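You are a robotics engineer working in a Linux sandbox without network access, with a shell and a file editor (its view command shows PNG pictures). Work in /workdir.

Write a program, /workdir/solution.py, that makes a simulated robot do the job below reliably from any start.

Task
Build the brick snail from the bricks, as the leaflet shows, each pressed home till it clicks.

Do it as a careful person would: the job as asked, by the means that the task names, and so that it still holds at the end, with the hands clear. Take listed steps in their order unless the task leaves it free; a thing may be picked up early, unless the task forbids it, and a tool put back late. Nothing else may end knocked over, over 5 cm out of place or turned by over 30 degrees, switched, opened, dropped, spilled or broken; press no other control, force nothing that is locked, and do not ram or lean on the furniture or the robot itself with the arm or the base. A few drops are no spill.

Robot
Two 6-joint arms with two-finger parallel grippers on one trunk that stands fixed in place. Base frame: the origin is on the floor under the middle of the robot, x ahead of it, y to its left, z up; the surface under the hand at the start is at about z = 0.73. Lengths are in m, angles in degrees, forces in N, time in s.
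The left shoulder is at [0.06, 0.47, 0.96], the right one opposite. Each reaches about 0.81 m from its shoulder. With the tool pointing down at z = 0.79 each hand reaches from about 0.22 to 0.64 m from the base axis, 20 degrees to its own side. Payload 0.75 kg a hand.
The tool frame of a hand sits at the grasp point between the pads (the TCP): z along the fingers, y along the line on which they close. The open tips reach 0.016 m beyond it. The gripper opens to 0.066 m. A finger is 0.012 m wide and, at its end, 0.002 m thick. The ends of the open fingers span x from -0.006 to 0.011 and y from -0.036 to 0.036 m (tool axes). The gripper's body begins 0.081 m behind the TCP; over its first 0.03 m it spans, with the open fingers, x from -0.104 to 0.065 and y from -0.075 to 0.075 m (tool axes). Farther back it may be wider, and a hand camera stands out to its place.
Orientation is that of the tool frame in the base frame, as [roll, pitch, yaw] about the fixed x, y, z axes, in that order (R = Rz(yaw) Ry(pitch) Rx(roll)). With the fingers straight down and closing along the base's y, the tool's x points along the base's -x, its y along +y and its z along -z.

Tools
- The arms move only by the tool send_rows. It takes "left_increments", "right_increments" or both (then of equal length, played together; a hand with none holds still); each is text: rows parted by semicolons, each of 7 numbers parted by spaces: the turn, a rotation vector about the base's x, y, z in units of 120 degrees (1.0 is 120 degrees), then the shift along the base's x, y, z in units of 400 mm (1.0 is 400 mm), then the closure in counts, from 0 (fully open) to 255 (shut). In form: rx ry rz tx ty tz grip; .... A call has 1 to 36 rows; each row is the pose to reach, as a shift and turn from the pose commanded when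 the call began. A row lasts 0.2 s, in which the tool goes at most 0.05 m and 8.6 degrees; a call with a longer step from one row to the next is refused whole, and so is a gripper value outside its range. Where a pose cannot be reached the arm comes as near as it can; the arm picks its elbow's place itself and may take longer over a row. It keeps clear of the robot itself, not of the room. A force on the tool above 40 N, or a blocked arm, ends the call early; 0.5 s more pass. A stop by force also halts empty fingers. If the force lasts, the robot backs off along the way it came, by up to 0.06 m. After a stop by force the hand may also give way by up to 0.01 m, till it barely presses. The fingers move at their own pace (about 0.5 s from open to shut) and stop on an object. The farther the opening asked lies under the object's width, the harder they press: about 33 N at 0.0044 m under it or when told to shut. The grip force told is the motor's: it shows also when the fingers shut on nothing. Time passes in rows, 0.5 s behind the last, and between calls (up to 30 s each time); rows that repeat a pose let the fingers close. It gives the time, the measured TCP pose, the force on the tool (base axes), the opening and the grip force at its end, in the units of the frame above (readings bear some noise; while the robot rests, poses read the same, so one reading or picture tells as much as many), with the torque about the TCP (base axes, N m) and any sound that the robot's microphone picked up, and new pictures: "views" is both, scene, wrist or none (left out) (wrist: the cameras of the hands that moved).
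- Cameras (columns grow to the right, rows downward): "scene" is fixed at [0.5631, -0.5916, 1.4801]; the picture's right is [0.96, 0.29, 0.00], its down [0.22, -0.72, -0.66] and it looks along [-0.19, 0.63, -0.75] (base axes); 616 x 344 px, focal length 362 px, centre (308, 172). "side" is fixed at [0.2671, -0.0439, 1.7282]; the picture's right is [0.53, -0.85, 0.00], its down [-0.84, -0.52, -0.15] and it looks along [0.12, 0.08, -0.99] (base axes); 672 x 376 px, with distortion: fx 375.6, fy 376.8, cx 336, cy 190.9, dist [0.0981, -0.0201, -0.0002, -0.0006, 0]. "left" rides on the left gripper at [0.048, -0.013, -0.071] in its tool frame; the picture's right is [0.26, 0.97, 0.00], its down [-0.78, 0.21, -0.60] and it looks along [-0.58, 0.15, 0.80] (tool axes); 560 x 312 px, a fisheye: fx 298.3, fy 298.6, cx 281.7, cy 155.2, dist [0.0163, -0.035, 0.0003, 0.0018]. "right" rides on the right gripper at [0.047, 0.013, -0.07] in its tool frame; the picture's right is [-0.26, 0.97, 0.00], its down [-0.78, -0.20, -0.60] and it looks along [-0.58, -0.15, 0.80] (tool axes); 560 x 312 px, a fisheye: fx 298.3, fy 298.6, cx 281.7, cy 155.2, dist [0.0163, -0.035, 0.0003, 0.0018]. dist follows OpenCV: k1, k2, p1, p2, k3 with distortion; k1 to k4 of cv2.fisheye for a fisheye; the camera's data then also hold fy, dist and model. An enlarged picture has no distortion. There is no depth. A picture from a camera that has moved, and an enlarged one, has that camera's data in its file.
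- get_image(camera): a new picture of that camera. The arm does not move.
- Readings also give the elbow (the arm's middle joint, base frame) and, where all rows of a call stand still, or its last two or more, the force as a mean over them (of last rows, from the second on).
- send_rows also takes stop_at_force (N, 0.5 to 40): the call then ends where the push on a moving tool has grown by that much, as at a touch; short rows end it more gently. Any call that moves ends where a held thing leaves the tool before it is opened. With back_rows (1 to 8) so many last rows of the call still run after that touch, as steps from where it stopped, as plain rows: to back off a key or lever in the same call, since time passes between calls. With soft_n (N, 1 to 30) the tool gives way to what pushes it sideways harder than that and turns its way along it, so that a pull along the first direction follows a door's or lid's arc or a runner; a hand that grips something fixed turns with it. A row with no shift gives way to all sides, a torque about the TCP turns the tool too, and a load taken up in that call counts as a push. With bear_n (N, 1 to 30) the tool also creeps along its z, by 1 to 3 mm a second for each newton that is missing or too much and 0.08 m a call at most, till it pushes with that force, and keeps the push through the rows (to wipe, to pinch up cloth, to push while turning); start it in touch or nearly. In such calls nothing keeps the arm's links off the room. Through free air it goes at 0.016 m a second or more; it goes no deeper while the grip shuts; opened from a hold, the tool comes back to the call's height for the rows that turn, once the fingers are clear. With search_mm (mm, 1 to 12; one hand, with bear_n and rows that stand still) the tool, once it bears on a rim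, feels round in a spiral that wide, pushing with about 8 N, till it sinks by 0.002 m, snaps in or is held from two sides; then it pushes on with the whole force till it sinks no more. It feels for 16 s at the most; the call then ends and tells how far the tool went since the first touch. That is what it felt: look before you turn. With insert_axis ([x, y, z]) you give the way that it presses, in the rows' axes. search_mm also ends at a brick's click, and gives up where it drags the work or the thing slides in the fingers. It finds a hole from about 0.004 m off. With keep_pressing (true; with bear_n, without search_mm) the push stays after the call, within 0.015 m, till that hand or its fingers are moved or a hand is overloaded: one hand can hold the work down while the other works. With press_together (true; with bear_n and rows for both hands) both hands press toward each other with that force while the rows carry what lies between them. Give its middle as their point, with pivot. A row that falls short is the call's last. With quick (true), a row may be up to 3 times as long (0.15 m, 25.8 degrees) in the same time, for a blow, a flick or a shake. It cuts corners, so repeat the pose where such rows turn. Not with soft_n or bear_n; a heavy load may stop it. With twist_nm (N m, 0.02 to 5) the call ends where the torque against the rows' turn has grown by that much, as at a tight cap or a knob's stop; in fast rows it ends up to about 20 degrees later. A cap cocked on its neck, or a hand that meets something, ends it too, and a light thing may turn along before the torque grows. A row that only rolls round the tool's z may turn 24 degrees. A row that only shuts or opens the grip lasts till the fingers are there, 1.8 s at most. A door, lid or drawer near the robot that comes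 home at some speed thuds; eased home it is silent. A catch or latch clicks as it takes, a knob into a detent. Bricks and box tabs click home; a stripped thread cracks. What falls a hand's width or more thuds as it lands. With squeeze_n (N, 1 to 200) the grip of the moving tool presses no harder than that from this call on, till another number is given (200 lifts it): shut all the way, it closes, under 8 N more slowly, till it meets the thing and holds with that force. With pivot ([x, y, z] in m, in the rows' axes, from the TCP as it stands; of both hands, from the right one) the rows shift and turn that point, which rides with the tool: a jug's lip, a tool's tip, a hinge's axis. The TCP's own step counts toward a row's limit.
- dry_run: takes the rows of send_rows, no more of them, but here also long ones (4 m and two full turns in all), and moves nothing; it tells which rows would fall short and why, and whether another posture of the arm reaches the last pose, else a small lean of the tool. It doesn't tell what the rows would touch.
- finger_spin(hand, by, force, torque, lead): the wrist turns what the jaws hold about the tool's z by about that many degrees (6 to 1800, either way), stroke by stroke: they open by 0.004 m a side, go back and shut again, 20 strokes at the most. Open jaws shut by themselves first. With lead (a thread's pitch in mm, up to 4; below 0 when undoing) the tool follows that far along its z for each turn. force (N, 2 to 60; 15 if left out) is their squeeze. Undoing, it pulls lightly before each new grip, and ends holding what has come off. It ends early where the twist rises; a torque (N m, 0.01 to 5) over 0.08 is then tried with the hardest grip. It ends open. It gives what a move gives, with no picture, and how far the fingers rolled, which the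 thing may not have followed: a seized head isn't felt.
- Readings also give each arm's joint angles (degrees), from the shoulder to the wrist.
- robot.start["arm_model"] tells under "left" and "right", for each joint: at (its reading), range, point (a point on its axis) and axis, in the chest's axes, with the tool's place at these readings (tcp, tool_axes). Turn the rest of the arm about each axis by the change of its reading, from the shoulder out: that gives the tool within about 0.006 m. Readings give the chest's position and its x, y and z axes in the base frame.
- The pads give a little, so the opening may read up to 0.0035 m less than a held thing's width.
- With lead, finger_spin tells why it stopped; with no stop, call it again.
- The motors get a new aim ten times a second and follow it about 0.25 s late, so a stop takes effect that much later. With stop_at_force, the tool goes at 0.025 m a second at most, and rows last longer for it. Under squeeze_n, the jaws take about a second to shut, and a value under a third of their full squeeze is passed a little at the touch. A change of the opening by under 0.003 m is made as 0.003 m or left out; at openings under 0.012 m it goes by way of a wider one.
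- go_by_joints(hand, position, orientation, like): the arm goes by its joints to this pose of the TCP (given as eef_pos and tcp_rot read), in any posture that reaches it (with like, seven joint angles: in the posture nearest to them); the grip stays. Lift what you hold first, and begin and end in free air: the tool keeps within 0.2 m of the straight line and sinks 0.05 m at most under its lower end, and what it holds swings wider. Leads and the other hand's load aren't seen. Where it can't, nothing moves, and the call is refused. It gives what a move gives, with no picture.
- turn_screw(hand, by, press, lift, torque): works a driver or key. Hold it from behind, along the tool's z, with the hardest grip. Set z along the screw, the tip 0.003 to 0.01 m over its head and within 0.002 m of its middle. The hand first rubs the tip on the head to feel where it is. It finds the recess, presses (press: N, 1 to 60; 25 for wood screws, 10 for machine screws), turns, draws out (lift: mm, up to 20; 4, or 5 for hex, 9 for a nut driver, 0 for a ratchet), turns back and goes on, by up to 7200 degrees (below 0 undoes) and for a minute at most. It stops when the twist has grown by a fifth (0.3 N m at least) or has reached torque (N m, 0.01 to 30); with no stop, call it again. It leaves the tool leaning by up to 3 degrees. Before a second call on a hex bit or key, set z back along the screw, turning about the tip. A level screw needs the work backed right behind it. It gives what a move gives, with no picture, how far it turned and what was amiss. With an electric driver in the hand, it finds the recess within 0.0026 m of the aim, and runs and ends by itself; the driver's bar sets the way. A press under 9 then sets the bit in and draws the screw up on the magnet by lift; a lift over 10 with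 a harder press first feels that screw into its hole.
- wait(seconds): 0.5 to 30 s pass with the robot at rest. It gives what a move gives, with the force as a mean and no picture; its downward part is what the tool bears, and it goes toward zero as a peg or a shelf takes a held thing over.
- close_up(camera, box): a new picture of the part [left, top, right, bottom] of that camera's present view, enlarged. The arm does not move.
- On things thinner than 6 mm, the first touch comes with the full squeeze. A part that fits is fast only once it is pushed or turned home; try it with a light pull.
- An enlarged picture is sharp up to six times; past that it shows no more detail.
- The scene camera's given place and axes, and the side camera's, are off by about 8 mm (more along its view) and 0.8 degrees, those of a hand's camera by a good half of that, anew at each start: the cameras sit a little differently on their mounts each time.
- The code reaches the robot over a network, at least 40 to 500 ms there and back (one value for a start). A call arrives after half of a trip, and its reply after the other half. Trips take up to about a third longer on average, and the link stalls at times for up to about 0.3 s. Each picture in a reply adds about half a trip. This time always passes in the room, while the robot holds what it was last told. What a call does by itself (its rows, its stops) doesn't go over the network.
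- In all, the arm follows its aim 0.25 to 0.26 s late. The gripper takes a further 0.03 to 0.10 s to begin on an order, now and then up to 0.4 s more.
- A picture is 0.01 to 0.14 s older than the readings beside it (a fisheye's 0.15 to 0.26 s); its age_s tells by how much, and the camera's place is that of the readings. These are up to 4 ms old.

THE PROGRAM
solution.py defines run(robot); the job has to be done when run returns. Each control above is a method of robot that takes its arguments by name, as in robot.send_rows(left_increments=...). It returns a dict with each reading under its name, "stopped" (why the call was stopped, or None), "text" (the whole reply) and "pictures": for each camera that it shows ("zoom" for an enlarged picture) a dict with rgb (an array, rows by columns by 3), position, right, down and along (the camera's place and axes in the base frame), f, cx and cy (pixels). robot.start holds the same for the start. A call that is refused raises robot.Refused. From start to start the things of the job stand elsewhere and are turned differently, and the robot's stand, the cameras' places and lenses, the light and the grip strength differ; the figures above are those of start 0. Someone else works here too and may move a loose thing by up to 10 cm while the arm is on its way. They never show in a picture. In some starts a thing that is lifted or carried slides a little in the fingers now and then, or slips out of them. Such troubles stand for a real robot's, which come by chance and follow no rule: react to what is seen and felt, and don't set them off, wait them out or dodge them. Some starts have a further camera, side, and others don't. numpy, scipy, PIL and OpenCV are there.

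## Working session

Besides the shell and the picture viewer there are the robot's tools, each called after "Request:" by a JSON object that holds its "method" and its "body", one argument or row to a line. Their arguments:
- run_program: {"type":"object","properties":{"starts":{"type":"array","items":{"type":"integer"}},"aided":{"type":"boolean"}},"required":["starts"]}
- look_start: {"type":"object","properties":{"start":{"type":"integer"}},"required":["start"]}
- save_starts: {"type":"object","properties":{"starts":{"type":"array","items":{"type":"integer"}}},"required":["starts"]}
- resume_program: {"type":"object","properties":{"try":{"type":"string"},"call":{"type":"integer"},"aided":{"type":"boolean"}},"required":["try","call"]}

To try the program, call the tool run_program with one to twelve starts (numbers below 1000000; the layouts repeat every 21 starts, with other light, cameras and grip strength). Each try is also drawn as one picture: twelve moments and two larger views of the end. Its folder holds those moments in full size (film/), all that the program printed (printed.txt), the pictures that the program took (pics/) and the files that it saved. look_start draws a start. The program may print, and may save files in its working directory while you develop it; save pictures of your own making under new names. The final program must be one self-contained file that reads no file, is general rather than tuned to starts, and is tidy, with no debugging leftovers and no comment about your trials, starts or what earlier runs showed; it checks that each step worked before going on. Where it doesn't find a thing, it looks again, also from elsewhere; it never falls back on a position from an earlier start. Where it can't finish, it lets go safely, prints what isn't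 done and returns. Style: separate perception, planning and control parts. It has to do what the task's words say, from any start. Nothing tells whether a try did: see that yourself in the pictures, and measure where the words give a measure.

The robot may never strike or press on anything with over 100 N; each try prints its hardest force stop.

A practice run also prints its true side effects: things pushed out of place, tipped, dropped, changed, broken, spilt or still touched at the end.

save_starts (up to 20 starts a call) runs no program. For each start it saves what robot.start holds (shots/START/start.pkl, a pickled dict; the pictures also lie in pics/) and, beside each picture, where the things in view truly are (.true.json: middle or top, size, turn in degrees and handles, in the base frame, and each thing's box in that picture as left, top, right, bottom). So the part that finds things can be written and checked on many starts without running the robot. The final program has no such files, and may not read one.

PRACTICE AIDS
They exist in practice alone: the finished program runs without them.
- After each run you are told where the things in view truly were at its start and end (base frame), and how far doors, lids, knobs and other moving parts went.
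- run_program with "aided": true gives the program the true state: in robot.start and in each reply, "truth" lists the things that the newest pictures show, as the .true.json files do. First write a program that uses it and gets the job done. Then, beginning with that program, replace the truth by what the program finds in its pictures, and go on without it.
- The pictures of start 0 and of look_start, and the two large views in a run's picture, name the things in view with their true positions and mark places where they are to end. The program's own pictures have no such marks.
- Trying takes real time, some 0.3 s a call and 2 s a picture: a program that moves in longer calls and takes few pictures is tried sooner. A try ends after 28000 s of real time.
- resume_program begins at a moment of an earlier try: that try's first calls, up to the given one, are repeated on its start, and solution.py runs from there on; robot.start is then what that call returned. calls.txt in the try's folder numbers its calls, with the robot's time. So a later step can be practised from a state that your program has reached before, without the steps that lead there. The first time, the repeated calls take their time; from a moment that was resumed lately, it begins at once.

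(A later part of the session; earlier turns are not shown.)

```bash
cd /workdir && ls && wc -l src/* dev/dbg.py && cat dev/mk.sh dev/lg.sh
```

```text
__pycache__
dev
pics
runs
shots
solution.py
src
start0
   107 src/a_geometry.py
   147 src/b_shapes.py
   238 src/c_tracking.py
   116 src/d_hand_eye.py
   270 src/e_finding.py
    70 src/f_kinematics.py
   332 src/g_plans.py
   248 src/h_arm.py
   293 src/i_hand.py
   201 src/k_job.py
    41 dev/dbg.py
  2063 total
#!/bin/bash
# usage: mk.sh [extra files]  -> solution.py = sources + debug helpers + extras ; mk.sh final -> clean
cd /workdir
if [ "$1" = final ]; then cat src/[a-y]_*.py | grep -v '#D$' > solution.py; else cat src/[a-y]_*.py dev/dbg.py "$@" > solution.py; fi
python3 -m py_compile solution.py && echo built
#!/bin/bash
# lg.sh run_folder [from-pattern] : compact log
grep -v "joints allow\|TRUTH\|checkpoint" /workdir/runs/$1/log.txt | sed 's/  */ /g' | cut -c1-${W:-150}
```

```bash
cd /workdir && cat src/h_arm.py
```

```text
# ======================================================================================
# Control: one arm, its gripper and its camera.
# ======================================================================================

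STIFFNESS = np.array([43.0, 265.0, 190.0, 10.0, 37.0, 10.4])
BIAS_SPREAD = np.array([1.5, 1.5, 1.5, 2.5, 2.5, 2.5]) * DEG
HAND_VIEW = [80, 0, 480, 222]


class Setback(Exception):
    """A step did not work out, and the table has to be looked over again."""


class Give:
    """How far soft joints trail their aims: by their sag, by the play that friction leaves, and by a local trim."""

    def __init__(self, chain):
        self.chain, self.trim = chain, np.zeros(6)
        self.terms = np.tile([0.0, 1.0], (6, 1))
        self.doubt = np.tile(np.diag([0.25 * DEG, 0.5]) ** 2, (6, 1, 1))

    def _usual(self, q):
        reach = norm((self.chain.links(q)[1] - self.chain.shoulder)[:2])
        return DEG * np.array([[0, -0.05 - 2.75 * reach, -0.31, 0, 0, 0],
                               [0.12, 0.15 + 1.4 * reach, 0.12 + 0.7 * reach, 0.1, 0.16, 0.1]])

    def sag(self, q):
        return self._usual(q)[0] + self.terms[:, 0] + self.trim

    def play(self, q):
        return self._usual(q)[1] * np.clip(self.terms[:, 1], 0.4, 2.2)

    def learn(self, aim, q, travel):
        """Takes in where the joints came to rest after they have moved by `travel` through free air."""
        if self.chain.stretch(self.chain.forward(q)) > SEAT_REACH:
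            return
        sag, play = self._usual(q)
        for k in np.flatnonzero((np.abs(travel) > 0.5 * DEG) & (np.abs(travel) < 15 * DEG)):
            row, doubt = np.array([1, np.sign(travel[k]) * play[k]]), self.doubt[k]
            gain = doubt @ row / (row @ doubt @ row + (0.25 * DEG) ** 2)
            self.terms[k] += gain * np.clip(aim[k] - q[k] - sag[k] - row @ self.terms[k], -0.8 * DEG, 0.8 * DEG)
            self.doubt[k] = doubt - np.outer(gain, row @ doubt) + np.diag([0.02 * DEG, 0.02]) ** 2

    def correct(self, shortfall, gain):
        trim = self.trim + gain * shortfall
        self.trim = trim * min(1, 0.7 * DEG / (np.abs(trim).max() + 1e-9))


class Arm:
    """`tool` is where the hand truly is, as far as known: the reading, corrected by `bias`.

    `aim` is what the soft joints were last told.
    """

    def __init__(self, robot, side):
        self.robot, self.side = robot, side
        start = robot.start
        chest = pose(np.array(start["chest axes"]).T, start["chest position"])
        self.chain = Chain(start["arm_model"][side], chest)
        self.bias, self.doubt = np.zeros(6), np.diag(BIAS_SPREAD ** 2)
        self.give = Give(self.chain)
        self.closure, self.sounds = 0, ""
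        self._note(start)
        self.aim = self.joints + self.give.sag(self.joints)
        self.looked_from = self.joints
        self.mount = inverse(self.chain.forward(self.joints)) @ View(start["pictures"][side]).frame

    def _note(self, reply):
        self.reply = reply #D
        axes = Rotation.from_euler("xyz", reply[self.side + "_tcp_rot"], degrees=True).as_matrix()
        self.joints = self.chain.solve(pose(axes, reply[self.side + "_eef_pos"]))
        self.opening = reply[self.side + "_gripper_width"]
        self.squeeze = reply[self.side + "_grip_force"]
        self.force = reply.get(self.side + "_mean force", reply[self.side + "_ft_force"])
        self.moment = reply[self.side + "_moment"]

    def _call(self, control, **arguments):
        """Uses one of the robot's controls and notes what was heard meanwhile."""
        try:
            reply = control(**arguments)
        except self.robot.Refused as refusal:
            raise Setback(f"a call was refused: {refusal}") from None
        lines = reply.get("text", "").splitlines()
        self.sounds += "".join(line for line in lines if line.startswith("heard"))
        [log('      SOUND', line) for line in lines if line.startswith("heard")] #D
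        return reply

    @property
    def tool(self):
        return self.chain.forward(self.joints + self.bias)

    def _joints_for(self, frame):
        return self.chain.solve(frame, self.joints + self.bias) - self.bias

    def _send(self, aims):
        """Plays joint aims as rows and rests on the last. Returns why the call was stopped, if it was."""
        rows = []
        for aim in aims:
            rows += self.chain.steps(rows[-1] if rows else self.aim, aim)
        rows += rows[-1:] * 2
        while rows:
            part, rows = rows[:36], rows[36:]
            steps = [difference(self.chain.forward(q), self.chain.forward(self.aim)) for q in part]
            numbers = [" ".join(f"{v:.6f}" for v in np.r_[s[3:] / (120 * DEG), s[:3] / 0.4]) for s in steps]
            text = ";".join(f"{row} {self.closure}" for row in numbers)
            reply = self._call(self.robot.send_rows, **{self.side + "_increments": text}, views="none")
            self._note(reply)
            self.aim = part[-1]
            [log('      TEXT', line) for line in reply['text'].splitlines() if ':' not in line[:24] and not line.startswith('heard') and 'joints allow' not in line] #D
            if reply["stopped"] or "out of reach" in reply["text"]:
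                log('      STOPPED', reply["stopped"], self.force, (self.aim - self.joints) / DEG, (self._felt_aim() - self.joints) / DEG) #D
                self.aim = self._felt_aim()
                return reply["stopped"] or "it cannot reach that far"
        return None

    def _felt_aim(self):
        """The aim that the joints are pulled toward, reckoned from the force that the stiff ones read."""
        stretch = -np.r_[self.force, self.moment] @ self.chain.jacobian(self.joints) / STIFFNESS
        return self.joints + self.give.sag(self.joints) + stretch * (0, 1, 1, 0, 1, 0)

    def _line(self, start, end, pace):
        """Joint aims that take the TCP along a straight line, easing in and out."""
        a, b = self.chain.forward(start), self.chain.forward(end)
        effort = max(norm(b[:3, 3] - a[:3, 3]) / 0.045, np.abs(end - start).max() / (12 * DEG),
                     norm(difference(b, a)[3:]) / (8 * DEG), 1e-6)
        count = int(np.ceil(1.3 * effort / pace))
        shares = np.arange(1, count + 1) / count
        aims = []
        for share in 0.5 * (shares + 0.5 - 0.5 * np.cos(np.pi * shares)):
            q = start + share * (end - start)
            aims.append(self.chain.solve(pose(self.chain.forward(q)[:3, :3], (a + share * (b - a))[:3, 3]), q))
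        return aims

    def go(self, *goals, pace=1.0, into_touch=False):
        """Moves the tool through these poses, leading each joint by its sag and its play."""
        if apart(goals[-1], self.tool) > 0.05:
            self.give.trim = np.zeros(6)
        aims, last, at = [], self.aim, self.joints
        for goal in goals:
            q = self._joints_for(goal)
            lead = np.where(np.abs(q - at) > 0.3 * self.give.play(q), np.sign(q - at), 0)
            taut = at + self.give.sag(at) + lead * self.give.play(at)
            aims += self._line(last, taut, 1.0) + self._line(taut, q + self.give.sag(q) + lead * self.give.play(q), pace)
            last, at, travel = aims[-1], q, q - at
        stopped = self._send(aims)
        if stopped:
            raise Setback(f"the {self.side} arm was stopped: {stopped}")
        if not into_touch and norm(self.chain.jacobian(at)[:3] @ travel) < 45 * MM:
            self.give.learn(self.aim, self.joints, travel)
        log('      go', fmt(difference(self.tool, goals[-1])), 't %.0f' % self.reply['time'], 'w', self.opening, self.force, 'sync', (self._felt_aim() - self.aim)[[1, 2, 4]] / DEG) #D

    def settle(self, goal, tolerance):
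        """Brings the tool to a pose in free air. If the joints fall short, it comes again from a run-up."""
        self.go(goal, pace=0.6)
        for tries in range(4):
            if self.miss(goal) < tolerance:
                return
            if tries:
                self.give.correct(self._joints_for(goal) - self.joints, 0.6)
            self.go(self.run_up(goal, unit(self.chain.shoulder - goal[:3, 3])), pace=0.6)
            self.go(goal, pace=0.4)

    def dip(self, goal, height):
        """Comes straight down to a pose from this height above it. Returns whether it got there."""
        for _ in range(4):
            self.settle(raised(goal, height), 1.8 * MM)
            self.go(goal, pace=0.4, into_touch=True)
            miss = difference(goal, self.tool)
            if abs(miss[2]) < 2.2 * MM and norm(miss[:2]) < 3.5 * MM:
                return True
            if abs(miss[2]) < 5 * MM:
                self.give.correct(self._joints_for(raised(self.tool, miss[2])) - self.joints, 0.6)
        return False

    def miss(self, goal):
        return norm(difference(goal, self.tool)[:3])

    def run_up(self, frame, away):
        """A pose a little above `frame` and toward `away`, from which every joint has to move to reach it."""
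        q = self.chain.solve(frame)
        outward = unit((frame[:3, 3] - self.chain.shoulder) * (1, 1, 0))
        back = self.chain.solve(shift(*np.copysign(5 * MM, outward @ away) * outward + 7 * MM * UP) @ frame)
        sides = np.where(away @ self.chain.jacobian(q)[:3] < 0, -1, 1)
        return self.chain.forward(back + np.array([0.3 * sides[0], 0, 0, 0.45 * sides[3], 0, 0.5]) * DEG)

    def swoop(self, over, goal, touch, gain):
        """Goes from a run-up to `over` and straight down toward `goal`; learns from where it lands.

        The tool is expected to be held up at the pose `touch` or under it.
        """
        middle, end = self._joints_for(over), self._joints_for(goal)
        lead = np.sign(middle - self.joints)
        lead[[1, 4]] = np.sign(end - middle)[[1, 4]]
        path = np.r_[np.linspace(self.joints, middle, 4), np.linspace(middle, end, 4)[1:]]
        if self._send(path + self.give.sag(end) + lead * self.give.play(end)):
            raise Setback("the arm was stopped on its way down")
        wanted = raised(touch, min(self.tool[2, 3] - touch[2, 3], 0))
        self.give.correct(self._joints_for(wanted) - self.joints, gain)

    def push(self, force, way=-UP):
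        """Leans on what the tool touches, by loading each joint's spring in proportion."""
        torque = force * way @ self.chain.jacobian(self.joints + self.bias)[:3]
        lead = self.give.play(self.joints) * np.clip(torque / 0.3, -1, 1)
        goal = self.joints + self.give.sag(self.joints) + torque / STIFFNESS + lead
        count = 2 + int(np.abs(goal - self.aim).max() / (0.6 * DEG))
        self._send(np.linspace(self.aim, goal, count)[1:])
        log('      push', force, self.force, 'sync', (self._felt_aim() - self.aim)[[1, 2, 4]] / DEG, 'xyz', self.tool[:3, 3] / MM, 'w', self.opening) #D

    def grip(self, opening):
        self.closure = int(np.clip(round(255 * (1 - opening / FULL_OPENING)), 0, 255))
        self._send([self.aim])

    def look(self):
        view = View(self._call(self.robot.close_up, camera=self.side, box=HAND_VIEW)["pictures"]["zoom"])
        view.frame = self.tool @ self.mount
        block_fingers(view, self.mount, self.opening)
        moved = min(norm(self.joints - self.looked_from), 1)
        self.doubt = self.doubt + np.eye(6) * ((0.03 * DEG) ** 2 + (0.6 * DEG) ** 2 * moved)
        self.looked_from = self.joints
        return view

    def _sensitivity(self, place):
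        """How a thing that is seen at this place moves with the bias of each joint."""
        jacobian = self.chain.jacobian(self.joints + self.bias)
        jacobian[:3] += np.cross(jacobian[3:].T, place - self.tool[:3, 3]).T
        return jacobian

    def measure(self, view, bodies, guess, unsure, slack, screens=()):
        """Fits a group that is near `guess`, with the covariance `unsure`, both in the base frame."""
        jacobian = self._sensitivity(guess[:3, 3])
        axes = np.kron(np.eye(2), view.frame[:3, :3])
        stiffness = axes.T @ np.linalg.inv(jacobian @ self.doubt @ jacobian.T + unsure) @ axes
        seen = inverse(view.frame) @ guess
        return refine(view, bodies, seen, slack, (seen, stiffness), screens)

    def learn(self, view, fit, known, unsure):
        """Corrects the bias by a fit of something whose pose is `known` with the covariance `unsure`."""
        seen = view.frame @ fit.pose
        jacobian = self._sensitivity(seen[:3, 3])
        axes = np.kron(np.eye(2), view.frame[:3, :3])
        blur = axes @ np.linalg.inv(fit.information + np.eye(6)) @ axes.T
        blur += covariance(0.2 * MM, 0.2 * MM, 0.1 * DEG, 0.1 * DEG)
        gain = self.doubt @ jacobian.T @ np.linalg.inv(jacobian @ self.doubt @ jacobian.T + unsure + blur)
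        self.bias = self.bias + gain @ difference(known, seen)
        self.doubt = self.doubt - gain @ jacobian @ self.doubt
        view.frame = self.tool @ self.mount
```

```bash
cd /workdir && cat src/i_hand.py
```

```text
# ======================================================================================
# Control: taking, carrying and setting bricks.
# ======================================================================================

HOVER, RESTING, HOME = 6.5 * MM, 4.2 * MM, 2.2 * MM


class Hand(Arm):
    """An arm at work on the layout. `load` is the piece in its fingers, `held` that piece's pose in the tool."""

    def __init__(self, robot, side, layout):
        super().__init__(robot, side)
        self.layout, self.load, self.held, self.held_score = layout, None, None, None
        self.has_bearings = False
        outward = np.sign(self.chain.shoulder[1])
        self.ready = flat_pose(0.3, 0.42 * outward, 0.98, 0) @ DOWN
        self.parked = self._post(70 * DEG * outward, 0.22, 0.98)
        self.lookouts = [self._post(-inward * DEG * outward, span, 0.92)
                         for inward, span in ((20, 0.22), (58, 0.27), (62, 0.47), (36, 0.45), (12, 0.45))]

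    def _post(self, bearing, span, height):
        return flat_pose(*self.chain.shoulder[:2], height, bearing) @ shift(span) @ DOWN

    def travel(self, goal, pace=1.0):
        """Goes up, across and down to the goal, no higher than the things on the way call for."""
        points = hand_points(self.opening)
        if self.load:
            points = np.r_[points, apply(self.held, self.load.kind.corners)]
        start = self.tool
        height = passing_height(self.chain, self.layout, start, goal, points)
        way = [raised(frame, height - frame[2, 3]) for frame in (start, goal) if height > frame[2, 3]]
        self.go(*way, goal, pace=pace)
        self.check_load()

    def check_load(self):
        if self.load and self.opening < 8 * MM:
            raise Setback(f"the {self.load} is not in the hand")

    def stand_by(self):
        if self.miss(self.ready) > 0.03:
            self.go(raised(self.tool, max(0.87 - self.tool[2, 3], 0)), self.ready)

    def park(self):
        if self.miss(self.parked) > 0.03:
            self.stand_by()
            self.go(self.parked)

    def sight(self, view, bodies, guess, radius, screens=()):
        """Fits a level group within `radius` of the guess. Returns the fit if it is a good one."""
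        kind = bodies[0][0]
        yaws = np.arange(-2, 3) * min(5 * DEG, 2 * MM / kind.half[0]) if radius > 10 * MM and kind.symmetry else [0]
        unsure = covariance(10 * MM, 0.5 * MM, 0.1 * DEG, 5 * DEG)
        for rise in (0, 6 * MM, -6 * MM):
            middle = raised(guess, rise)
            search = Search(view, apply(middle, UP * (kind.height + 2 * MM)), radius, norm(kind.half) + 25 * MM, 0.8 * MM)
            tries = [search.best(bodies, middle @ flat_pose(0, 0, 0, yaw), screens) for yaw in yaws]
            fit = self.measure(view, bodies, max(tries, key=lambda found: found[0])[1], unsure, 3 * MM, screens)
            fit = self.measure(view, bodies, view.frame @ fit.pose, unsure, 1 * MM, screens)
            if kind is PLATE and radius > PITCH / 2:
                fit = self.measure(view, bodies, view.frame @ count_studs(view, bodies, fit.pose, guess, screens), unsure, 1 * MM, screens)
            log('    sight', kind.form, kind.columns, 'rise', rise, '%.2f %.2f n%d' % (fit.score, fit.stud_score, fit.count), fmt(difference(view.frame @ fit.pose, guess))) #D
            if fit.score > GOOD_FIT and fit.count > 30:
                return fit
        save(draw(view, bodies, fit.pose), 'lost') #D
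        return None

    def locate(self, piece, radius):
        """Looks for a piece and for what lies next to it, and notes where they are."""
        view = self.look()
        bodies = self.layout.model() if piece.kind is PLATE else piece.kind.alone
        fit = self.sight(view, bodies, piece.pose, radius)
        if not fit:
            self.layout.doubted.append(piece.pose)
            raise Setback(f"the {piece} is not where it was seen")
        save(draw(view, bodies, fit.pose), 'locate') #D
        self.learn(view, fit, piece.pose, covariance(8 * MM, 0.3 * MM, 0.05 * DEG, 1.5 * DEG))
        found = levelled(view.frame @ fit.pose, piece.pose[2, 3])
        moved = found[:3, 3] - piece.pose[:3, 3]
        piece.pose = found
        for other in self.layout.loose:
            if other is not piece and apart(other.pose, found) < norm(other.kind.half) + norm(piece.kind.half) + 30 * MM:
                other.pose = shift(*moved) @ other.pose
        return view

    def take_bearings(self):
        """Finds the camera's place on the hand and a first correction of the joints, over a brick."""
        self.stand_by()
        self.grip(FULL_OPENING)
        views = [self.look()]
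        piece = min((piece for piece in self.layout.loose if piece.kind is not ROUND), default=self.layout.plate,
                    key=lambda piece: abs(apart(piece.pose, shift(*self.chain.shoulder)) - 0.42))
        outward = (piece.pose[:3, 3] - self.chain.shoulder)[:2]
        spot = self.chain.shoulder[:2] + unit(outward) * min(norm(outward), 0.55)
        for yaw in (25, -25, 0):
            self.travel(flat_pose(*spot, TABLE + 0.1, np.arctan2(*outward[::-1]) + yaw * DEG) @ DOWN)
            views.append(self.look())
        self.mount, score = fit_mount(views, self.mount, self.opening)
        log('  mount', score, self.mount[:3, 3]) #D
        self.locate(piece, 35 * MM)
        self.has_bearings = True

    def take(self, piece, grasp):
        """Brings the open fingers round a piece by sight and shuts them on it."""
        self.grip(grasp.opening)
        self.travel(raised(piece.pose @ grasp.tool, 55 * MM))
        self.locate(piece, 28 * MM)
        self.go(raised(piece.pose @ grasp.tool, 24 * MM), pace=0.6)
        self.locate(piece, 6 * MM)
        self.layout.foiled.append(piece.pose @ grasp.tool)
        if not self.dip(piece.pose @ grasp.tool, 17 * MM):
            raise Setback(f"the fingers do not get down to the {piece}")
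        seen = inverse(self.tool) @ piece.pose
        self.grip(0)
        log('    shut', self.opening, self.squeeze) #D
        self.load, self.held, self.held_score = piece, between_the_pads(seen, piece.kind), 0.66
        self.check_load()

    def pick_up(self, piece, grasp):
        self.take(piece, grasp)
        self.layout.loose.remove(piece)
        self.go(raised(self.tool, 28 * MM), pace=0.5)
        self.check_load()
        self.see_load(self.look())
        self.layout.foiled.pop()

    def see_load(self, view):
        """Finds how the brick lies in the fingers; it may have slid."""
        fit = fit_held(view, self.load.kind, self.mount, self.held, self.held_score - 0.08)
        log('    held %.2f n%d' % (fit.score, fit.count), fmt(difference(self.mount @ fit.pose, self.held))) #D
        if fit.score < (0.36 if norm(difference(self.mount @ fit.pose, self.held)[:3]) < 1.5 * MM else 0.5):
            save(draw(view, self.load.kind.alone, fit.pose), 'badheld') #D
            raise Setback(f"the {self.load} does not lie right in the hand")
        self.held, self.held_score = self.mount @ fit.pose, fit.score

    def let_go(self):
        """Opens a little, so as not to touch anything else, and draws the fingers out upward."""
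        margin = 4.5 * MM if self.load.kind is PLATE else 9 * MM
        self.grip(self.opening + margin)
        self.load = None
        self.go(raised(self.tool, 30 * MM), pace=0.5)

    def put_down(self, target):
        """Sets the brick on the table, level, and lets go once the table carries it."""
        piece = self.load
        self.travel(raised(target, 30 * MM) @ inverse(self.held))
        self.see_load(self.look())
        for depth in (3 * MM, 6 * MM, 10 * MM):
            goal = raised(target, -depth) @ inverse(self.held)
            self.go(goal, pace=0.3, into_touch=True)
            if self.tool[2, 3] > goal[2, 3] + 1.8 * MM:
                break
        piece.pose = levelled(self.tool @ self.held)
        self.layout.loose.append(piece)
        self.let_go()

    def slide_plate(self, goal):
        """Pinches the plate by its studs and slides it over the table."""
        plate = self.layout.plate
        grasp = next((grasp for grasp in grasps(self.chain, self.layout, plate)
                      if within_reach(self.chain, goal @ grasp.tool)
                      and abs(self.chain.solve(goal @ grasp.tool) - self.chain.solve(plate.pose @ grasp.tool))[5] < np.pi), None)
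        if not grasp:
            raise Setback("the plate cannot be taken hold of")
        log('  plate grasp', grasp.cost, fmt(difference(grasp.tool, DOWN))) #D
        self.take(plate, grasp)
        self.go(raised(goal, 1 * MM) @ inverse(self.held), pace=0.3, into_touch=True)
        self.go(raised(goal, -1 * MM) @ inverse(self.held), into_touch=True)
        plate.pose = levelled(self.tool @ self.held)
        self.let_go()
        self.locate(plate, 20 * MM)
        self.layout.foiled.pop()

    def drag(self, piece, touch, move):
        """Rests the shut fingers lightly on a brick and draws it over the table."""
        self.grip(FULL_OPENING)
        self.travel(raised(piece.pose @ touch, 45 * MM))
        self.locate(piece, 28 * MM)
        self.grip(0)
        self.settle(raised(piece.pose @ touch, 12 * MM), 2 * MM)
        pressed = raised(piece.pose @ touch, -3 * MM)
        self.go(pressed, pace=0.3, into_touch=True)
        self.go(shift(*move) @ pressed, pace=0.2, into_touch=True)
        self.go(raised(self.tool, 30 * MM), pace=0.5)

    def see_site(self, *radii, stuck_at=None, steady=False):
        """Finds the held brick and the plate in one picture. Returns whether the plate hangs on the brick."""
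        self.check_load()
        view, plate, model = self.look(), self.layout.plate, self.layout.model()
        if not steady:
            self.see_load(view)
        brick = inverse(self.mount) @ self.held
        screens = [(self.load.kind, brick)]
        if stuck_at is not None and hangs_on(view, model, brick, stuck_at, screens):
            return True
        fits = (self.sight(view, model, plate.pose, radius, screens) for radius in radii)
        fit = next(filter(None, fits), None)
        if not fit:
            raise Setback("the plate is not where it was seen")
        save(draw(view, self.load.kind.alone, brick, draw(view, model, fit.pose, screens=screens), (255, 0, 255)), 'site') #D
        self.learn(view, fit, plate.pose, covariance(8 * MM, 0.3 * MM, 0.05 * DEG, 1.5 * DEG))
        plate.pose = view.frame @ fit.pose
        return False

    def offset(self, target):
        log('    REL', fmt(difference(inverse(self.layout.plate.pose) @ self.tool @ self.held, target))) #D
        return offset_from(self.layout.plate.pose @ target, self.tool @ self.held, self.load.kind)

    def find_studs(self, place, target):
        """Sets the held brick down again and again, until it sinks onto its studs."""
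        layout = self.layout
        away = layout.plate.pose[:3, :3] @ open_side(layout, place)

        def tool_at(height):
            return layout.plate.pose @ raised(target, height) @ inverse(self.held)

        self.travel(raised(self.run_up(tool_at(HOVER), away), 27 * MM))
        self.see_site(28 * MM)
        touched, leaned = None, False
        for attempt in range(40):
            self.go(*[] if touched is None else [raised(touched, 7 * MM)], self.run_up(tool_at(HOVER), away), pace=0.4)
            if self.see_site(6 * MM, 28 * MM, stuck_at=target if leaned else None):
                log('  HANGS') #D
                self.go(touched, pace=0.3, into_touch=True)
                return
            self.swoop(tool_at(HOVER), tool_at(2.2 * MM), tool_at(RESTING), max(0.6 - 0.1 * attempt, 0.35))
            sideways, height = self.offset(target)
            leaned = sideways < 1.3 * MM or height < 3 * MM
            if self.sounds or (leaned and self.sinks(target)):
                log('  SET', place, 'attempts', attempt + 1, self.sounds) #D
                return
            touched = self.tool
        raise Setback(f"the {self.load} does not find its studs")

    def sinks(self, target):
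        """Leans on the brick where it has landed. Returns whether its studs have caught it."""
        for force in (2, 3.5) if self.load.kind is ROUND else (min(1.1 * self.squeeze, 24),):
            self.push(force)
            if self.sounds:
                return True
            self.see_site(6 * MM, 28 * MM, steady=self.load.kind is ROUND)
            sideways, height = self.offset(target)
            if sideways + height < 3.5 * MM:
                return True
        self.push(0)
        return False

    def press(self, place, most):
        """Presses harder step by step until something is heard.

        A round brick stands on the overhang, which bears little: there the push leans toward the neck.
        """
        forces, way = np.arange(min(most, 20), most + 1, 3), -UP
        if place.kind is ROUND:
            forces, way = np.arange(3, 16, 1.2), self.layout.plate.pose[:3, :3] @ (-0.25, 0, -1)
        for force in forces:
            if not self.sounds and norm(self.force) < 34:
                self.push(force, way)
        self.push(0)

    def set_brick(self, place):
        """Sets the held brick on its studs, presses it and lets go."""
        targets = seatings(self.chain, self.layout, place, inverse(self.held))
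        if not targets:
            raise Setback(f"the {self.load} cannot be set as it is held")
        self.sounds = ""
        self.find_studs(place, targets[0][1])
        self.press(place, min(1.2 * self.squeeze, 32))
        self.let_go()

    def press_from_above(self, place, most=32):
        """Presses on a brick's studs with the finger ends."""
        kind, plate = place.kind, self.layout.plate
        self.grip(0 if kind is ROUND else PITCH - 2 * MM)
        studs = apply(place.pose, kind.studs.mean(0))
        spot = studs if kind is SLOPE else np.r_[footing(place)[:2], studs[2]]
        holds = [shift(*spot) @ twin @ shift(z=FINGER_TIP) @ DOWN for twin in (ROUND if kind is ROUND else FOUR).twins()]
        hold = min(holds, key=lambda hold: norm(self.chain.solve(plate.pose @ hold) - self.joints))
        self.travel(raised(plate.pose @ hold, 30 * MM))
        self.locate(plate, 12 * MM)
        self.settle(raised(plate.pose @ hold, 9 * MM), 1.8 * MM)
        self.sounds = ""
        self.go(raised(plate.pose @ hold, -1 * MM), pace=0.2, into_touch=True)
        self.press(place, most)
        self.go(raised(self.tool, 30 * MM), pace=0.5)

    def inspect(self, places):
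        """How far each of these bricks stands off its place; one that is not seen there is far off."""
        self.grip(FULL_OPENING)
        view, model = self.locate(self.layout.plate, 12 * MM), self.layout.model()
        seen = self.sight(view, model, self.layout.plate.pose, 4 * MM).pose
        return [misfit(view, model, seen, place) for place in places]
```

```bash
cd /workdir && cat src/k_job.py src/f_kinematics.py dev/dbg.py
```

```text
# ======================================================================================
# Control: the job.
# ======================================================================================

TRIES_PER_BRICK = 6


class Unfinished(Exception):
    """The job cannot go on."""


class Job:
    def __init__(self, robot):
        self.robot, self.layout = robot, Layout()
        self.hands = [Hand(robot, side, self.layout) for side in ("left", "right")]
        self.chains = [hand.chain for hand in self.hands]
        pictures = robot.start["pictures"]
        self.zooms = {camera: zoom_boxes(View(pictures[camera])) for camera in ("side", "scene") if camera in pictures}
        self.builder = None
        self.unsure = set()

    def use(self, chain):
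        """Takes the other arm out of the way and returns the hand of this one, ready for work."""
        hand, other = sorted(self.hands, key=lambda hand: hand.chain is not chain)
        if other.miss(other.parked) > 0.03:
            other.stand_by()
        if hand.miss(hand.parked) < 0.03:
            hand.stand_by()
        if not hand.has_bearings:
            hand.take_bearings()
        return hand

    def overviews(self):
        """Views from above: first those of the fixed cameras, then those of the hands from several places."""
        for hand in self.hands:
            hand.park()
        for camera, boxes in self.zooms.items():
            yield from_above([View(self.robot.close_up(camera=camera, box=box)["pictures"]["zoom"]) for box in boxes])
        for hand in self.hands:
            hand.stand_by()
            hand.grip(FULL_OPENING)
            for lookout in hand.lookouts:
                hand.go(lookout)
                yield from_above([hand.look()])
            hand.park()

    def look_over(self):
        layout = self.layout
        census = survey(self.overviews(), layout.model(), layout.missing(), layout.doubted, layout.ground)
        if not census:
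            raise Setback("the plate is not to be seen")
        layout.take_in(census)
        draw_plan(self) #D

    def relay(self, piece, keep_off=()):
        """Brings a brick a step nearer to lying where the building arm can take it."""
        plans = self.chains, self.builder, self.layout, piece, keep_off
        relay = plan_relay(*plans)
        if relay:
            return self.carry(piece, relay, keep_off)
        graspable = any(grasp.cost < RISKY for chain in self.chains for grasp in grasps(chain, self.layout, piece))
        drag = None if graspable else plan_drag(self.chains, self.layout, piece)
        if drag:
            log('DRAG', piece, piece.pose[:2, 3], drag.move, 'lean', drag.tool[:2, 2]) #D
            self.use(drag.chain).drag(piece, drag.tool, drag.move)
            return self.look_over()
        way = plan_making_way(*plans)
        if not way:
            raise Setback(f"the {piece} cannot be taken where it lies")
        log('WAY') #D
        return self.relay(*way)

    def carry(self, piece, relay, keep_off):
        hand = self.use(relay.chain)
        log('RELAY', piece, piece.pose[:2, 3], hand.side, '%.2f' % relay.grasp.cost, relay.grasp.opening, 'lean', relay.grasp.tool[:2, 2]) #D
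        hand.pick_up(piece, relay.grasp)
        hand.put_down(self.free_pose(hand, keep_off, otherwise=relay.target))

    def free_pose(self, hand, keep_off=(), otherwise=None):
        """Where a hand best puts down the brick that it holds."""
        _, target = best_put_down(hand.chain, self.builder, self.layout, hand.load, inverse(hand.held),
                                  hand.opening + 10 * MM, keep_off)
        log('  to', None if target is None else target[:2, 3]) #D
        return otherwise if target is None else target

    def prepare_site(self):
        """Sees to it that one arm reaches all places that are still empty."""
        layout = self.layout
        for _ in range(8):
            if self.builder and farthest_seat(self.builder, layout.plate.pose, layout.missing()) < SEAT_REACH + 0.01:
                return
            site = plan_site(self.chains, layout)
            if not site:
                raise Setback("the plate cannot be brought within reach")
            self.builder, layout.plate.pose, goal = site
            log('SITE', self.builder.shoulder, fmt(difference(goal, layout.plate.pose))) #D
            if goal is not layout.plate.pose:
                obstacles = in_the_way(layout, goal)
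                if obstacles:
                    self.relay(obstacles[0], sweep(layout.plate.pose, goal))
                else:
                    self.use(self.builder).slide_plate(goal)

    def fetch(self, place):
        """Gets a brick for this place into the building hand."""
        layout = self.layout
        for _ in range(5):
            pieces = [piece for piece in layout.loose if piece.matches(place)]
            if not pieces:
                raise Setback(f"no loose {place} is to be seen")
            options = [(building_grasp(self.builder, layout, piece, place), piece) for piece in pieces]
            grasp, piece = min(options, key=lambda option: (option[0].cost if option[0] else np.inf,
                                                           apart(option[1].pose, shift(*self.builder.shoulder))))
            if grasp:
                hand = self.use(self.builder)
                log('PICK', piece, piece.pose[:2, 3], '%.2f' % grasp.cost, grasp.opening) #D
                hand.pick_up(piece, grasp)
                return hand
            self.relay(piece)
        raise Setback(f"the {place} cannot be brought within reach")

    def add(self, place):
        self.prepare_site()
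        hand = self.fetch(place)
        hand.set_brick(place)
        self.layout.built.append(place)
        self.unsure.add(place)
        self.make_fast(hand, place)

    def make_fast(self, hand, place):
        """Presses from above until the brick has clicked, and again on the head if that has come loose."""
        clicked = False
        for _ in range(4):
            clicked = clicked or "click" in hand.sounds
            if "pop" in hand.sounds:
                hand.press_from_above(HEAD)
                log('  MEND', hand.sounds) #D
            rise, = hand.inspect([place])
            if clicked and rise < HOME:
                self.unsure.discard(place)
                return
            hand.press_from_above(place)
            log('  TOP', hand.sounds) #D

    def free_hands(self):
        """Puts down what a hand still holds, on a free spot or else where it came from."""
        for hand in self.hands:
            if hand.load and hand.opening > 8 * MM and hand.load.kind is not PLATE:
                hand.go(raised(hand.tool, 15 * MM), pace=0.4)
                hand.put_down(self.free_pose(hand, otherwise=hand.load.pose))
            elif hand.load:
                hand.let_go()

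    def build(self):
        tries, lost = dict.fromkeys(LEAFLET, 0), True
        while self.layout.missing():
            place = self.layout.missing()[0]
            tries[place] += 1
            if tries[place] > TRIES_PER_BRICK:
                raise Unfinished(f"the {place} could not be set")
            try:
                if lost:
                    self.free_hands()
                    self.look_over()
                lost = False
                log('=====', place); checkpoint(self) #D
                self.add(place)
            except Setback as trouble:
                log('SETBACK', trouble) #D
                print(f"Setback with the {place}: {trouble}.")
                lost = True
        hand = self.use(self.builder)
        hand.press_from_above(HEAD, 18)
        log('FINAL', hand.sounds) #D

    def withdraw(self):
        for step in [self.free_hands] + [hand.stand_by for hand in self.hands]:
            try:
                step()
            except Setback as trouble:
                print(f"Setback in withdrawing: {trouble}.")

    def report(self):
        for place in self.layout.missing():
            print(f"Not done: the {place} of layer {round(place.pose[2, 3] / BRICK_HEIGHT) + 1} is not set.")
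        for place in self.unsure:
            print(f"Not sure: the {place} is set, but was not both heard and seen to go home.")
        if not self.layout.missing() and not self.unsure:
            print("The snail is built; every brick clicked and was seen in its place.")


def run(robot):
    job = Job(robot)
    try:
        job.build()
    except (Unfinished, Setback) as trouble:
        print(f"Stopped: {trouble}.")
    job.withdraw()
    job.report()


# ======================================================================================
# Planning: the arm's kinematics.
# ======================================================================================

class Chain:
    """One arm: waist, shoulder, elbow and a wrist of three axes that meet in a point."""

    def __init__(self, model, chest):
        used = [k for k, axis in enumerate(model["axis"]) if norm(axis) > 0.5]
        self.used = used
        self.limits = np.array(model["range"])[used] * DEG
        points = apply(chest, np.array(model["point"])[used])
        self.shoulder = points[1]
        self.hand = np.sign(model["axis"][0][2])
        self.upper = norm(points[2] - points[1])
        self.fore = norm(points[4] - points[2])
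        self.tool = norm(apply(chest, model["tcp"]) - points[4])
        upper = points[2] - points[1]
        self.crook = np.arctan2(norm(upper[:2]), upper[2]) - model["at"][1] * DEG

    def links(self, q):
        """The elbow's place, the wrist's place and the tool's pose."""
        plane = turn(UP * self.hand * q[0])
        elbow = self.shoulder + self.upper * plane @ (np.sin(q[1] + self.crook), 0, np.cos(q[1] + self.crook))
        fore = plane @ turn((0, q[1] + q[2], 0))
        wrist = elbow + self.fore * fore[:, 2]
        axes = fore @ turn(UP * self.hand * q[3]) @ turn((0, q[4], 0)) @ turn(UP * self.hand * q[5])
        return elbow, wrist, pose(axes, wrist + self.tool * axes[:, 2])

    def forward(self, q):
        return self.links(q)[2]

    def stretch(self, frame):
        """How far the wrist is from the shoulder when the tool is at `frame`."""
        return norm(frame[:3, 3] - self.tool * frame[:3, 2] - self.shoulder)

    def solve(self, frame, near=None):
        """The joint angles for a tool pose, elbow up. Out of reach, the arm is stretched toward it.

        The last joint is not sent the long way round from `near` for a pose just past its end.
        """
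        reach = frame[:3, 3] - self.tool * frame[:3, 2] - self.shoulder
        span = norm(reach)
        bearing = np.arctan2(reach[1], reach[0])
        inner, bend = np.arccos(np.clip([
            (self.upper ** 2 + span ** 2 - self.fore ** 2) / (2 * self.upper * span),
            (span ** 2 - self.upper ** 2 - self.fore ** 2) / (2 * self.upper * self.fore)], -1, 1))
        lean = np.arctan2(norm(reach[:2]), reach[2]) - inner
        rest = (turn(UP * bearing) @ turn((0, lean + bend, 0))).T @ frame[:3, :3]
        q = np.array([self.hand * bearing, lean - self.crook, bend + self.crook,
                      self.hand * np.arctan2(rest[1, 2], rest[0, 2]), np.arccos(np.clip(rest[2, 2], -1, 1)),
                      self.hand * np.arctan2(rest[2, 1], -rest[2, 0])])
        if near is not None and abs(wrap(q[5] - near[5])) < 25 * DEG:
            q[5] = near[5] + wrap(q[5] - near[5])
        return q

    def steps(self, start, end):
        """Joint angles from `start` to `end`, kept inside their limits, each no more than a row from the last."""
        end = np.clip(end, self.limits[:, 0] + DEG, self.limits[:, 1] - DEG)
        step = difference(self.forward(end), self.forward(start))
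        if norm(step[:3]) < 0.048 and norm(step[3:]) < 8.3 * DEG and np.abs(end - start).max() < 20 * DEG:
            return [end]
        middle = (start + end) / 2
        return self.steps(start, middle) + self.steps(middle, end)

    def jacobian(self, q):
        here = self.forward(q)
        return np.array([difference(self.forward(q + 1e-4 * step), here) / 1e-4 for step in np.eye(6)]).T


import pickle, builtins, time
np.set_printoptions(precision=3,suppress=True,linewidth=220)
LOG=open('log.txt','w')
def log(*a): builtins.print(*a,file=LOG,flush=True)
def fmt(d): return '[%6.1f %6.1f %6.1f |%5.1f %5.1f %5.1f]'%(*(d[:3]/MM),*(d[3:]/DEG))
def draw(view,bodies,frame,img=None,col=(0,255,255),screens=()):
    if img is None: img=np.ascontiguousarray(view.rgb[...,::-1]).copy()
    e=edges_in_sight(view,bodies,frame,screens)
    for p in view.project(apply(frame,e.point)):
        cv2.circle(img,tuple(np.rint(p*16).astype(int)),10,col,-1,cv2.LINE_AA,4)
    return img
N=[0]
def save(img,tag):
    N[0]+=1;cv2.imwrite('v%03d_%s.jpg'%(N[0],tag),img);log('      pic',N[0],tag)
def draw_top(top,F):
    img=np.ascontiguousarray(top.rgb[...,::-1]).copy()
    for f in F: draw(top,f.kind.alone,inverse(top.frame)@f.pose,img)
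    save(img,'top')
def draw_plan(job): log('  LOOSE',[(str(p),np.round(p.pose[:2,3],3).tolist()) for p in job.layout.loose],job.layout.plate.pose[:2,3],yaw_of(job.layout.plate.pose)/DEG)
def checkpoint(job):
    r=job.robot;state=dict(builder=job.chains.index(job.builder) if job.builder else None,
        hands=[{k:v for k,v in h.__dict__.items() if k in('bias','doubt','closure','aim','looked_from','mount','has_bearings')} for h in job.hands],gives=[(h.give.terms,h.give.doubt) for h in job.hands],
        plate=job.layout.plate.pose,loose=[(p.colour,KINDS_.index(p.kind),p.pose) for p in job.layout.loose],built=[LEAFLET.index(b) for b in job.layout.built],zooms=job.zooms,
        ground={k:(v.astype(np.float16) if v.dtype!=bool else v) for k,v in job.layout.ground.__dict__.items() if k!='grid'})
    t=max(h.reply['time'] for h in job.hands);pickle.dump(state,open('ck_%06.1f.pkl'%t,'wb'));log('  checkpoint',t)
KINDS_=[TWO,THREE,FOUR,SLOPE,ROUND,PLATE]
def restore(robot,path):
    now=robot.start
    class R:
        start=pickle.load(open('/workdir/shots/0/start.pkl','rb'))
    job=Job(R);job.robot=robot;state=pickle.load(open(path,'rb'));job.zooms=state['zooms']
    for k,(h,d) in enumerate(zip(job.hands,state['hands'])):
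        h.__dict__.update(d);h.robot=robot;h._note(now);h.give.terms,h.give.doubt=state['gives'][k]
    job.builder=None if state['builder'] is None else job.chains[state['builder']]
    L=job.layout;L.plate=Piece('green',PLATE,state['plate']);L.built=[LEAFLET[k] for k in state['built']]
    L.loose=[Piece(c,KINDS_[k],p) for c,k,p in state['loose']];G=L.ground=Ground.__new__(Ground)
    G.__dict__.update({k:(v.astype(np.float32) if v.dtype!=bool else v) for k,v in state['ground'].items()})
    G.grid=np.stack(np.broadcast_arrays(np.arange(AREA_NEAR,AREA_FAR,G.CELL)[:,None],np.arange(-AREA_SIDE,AREA_SIDE,G.CELL),TABLE),-1)
    return job
```

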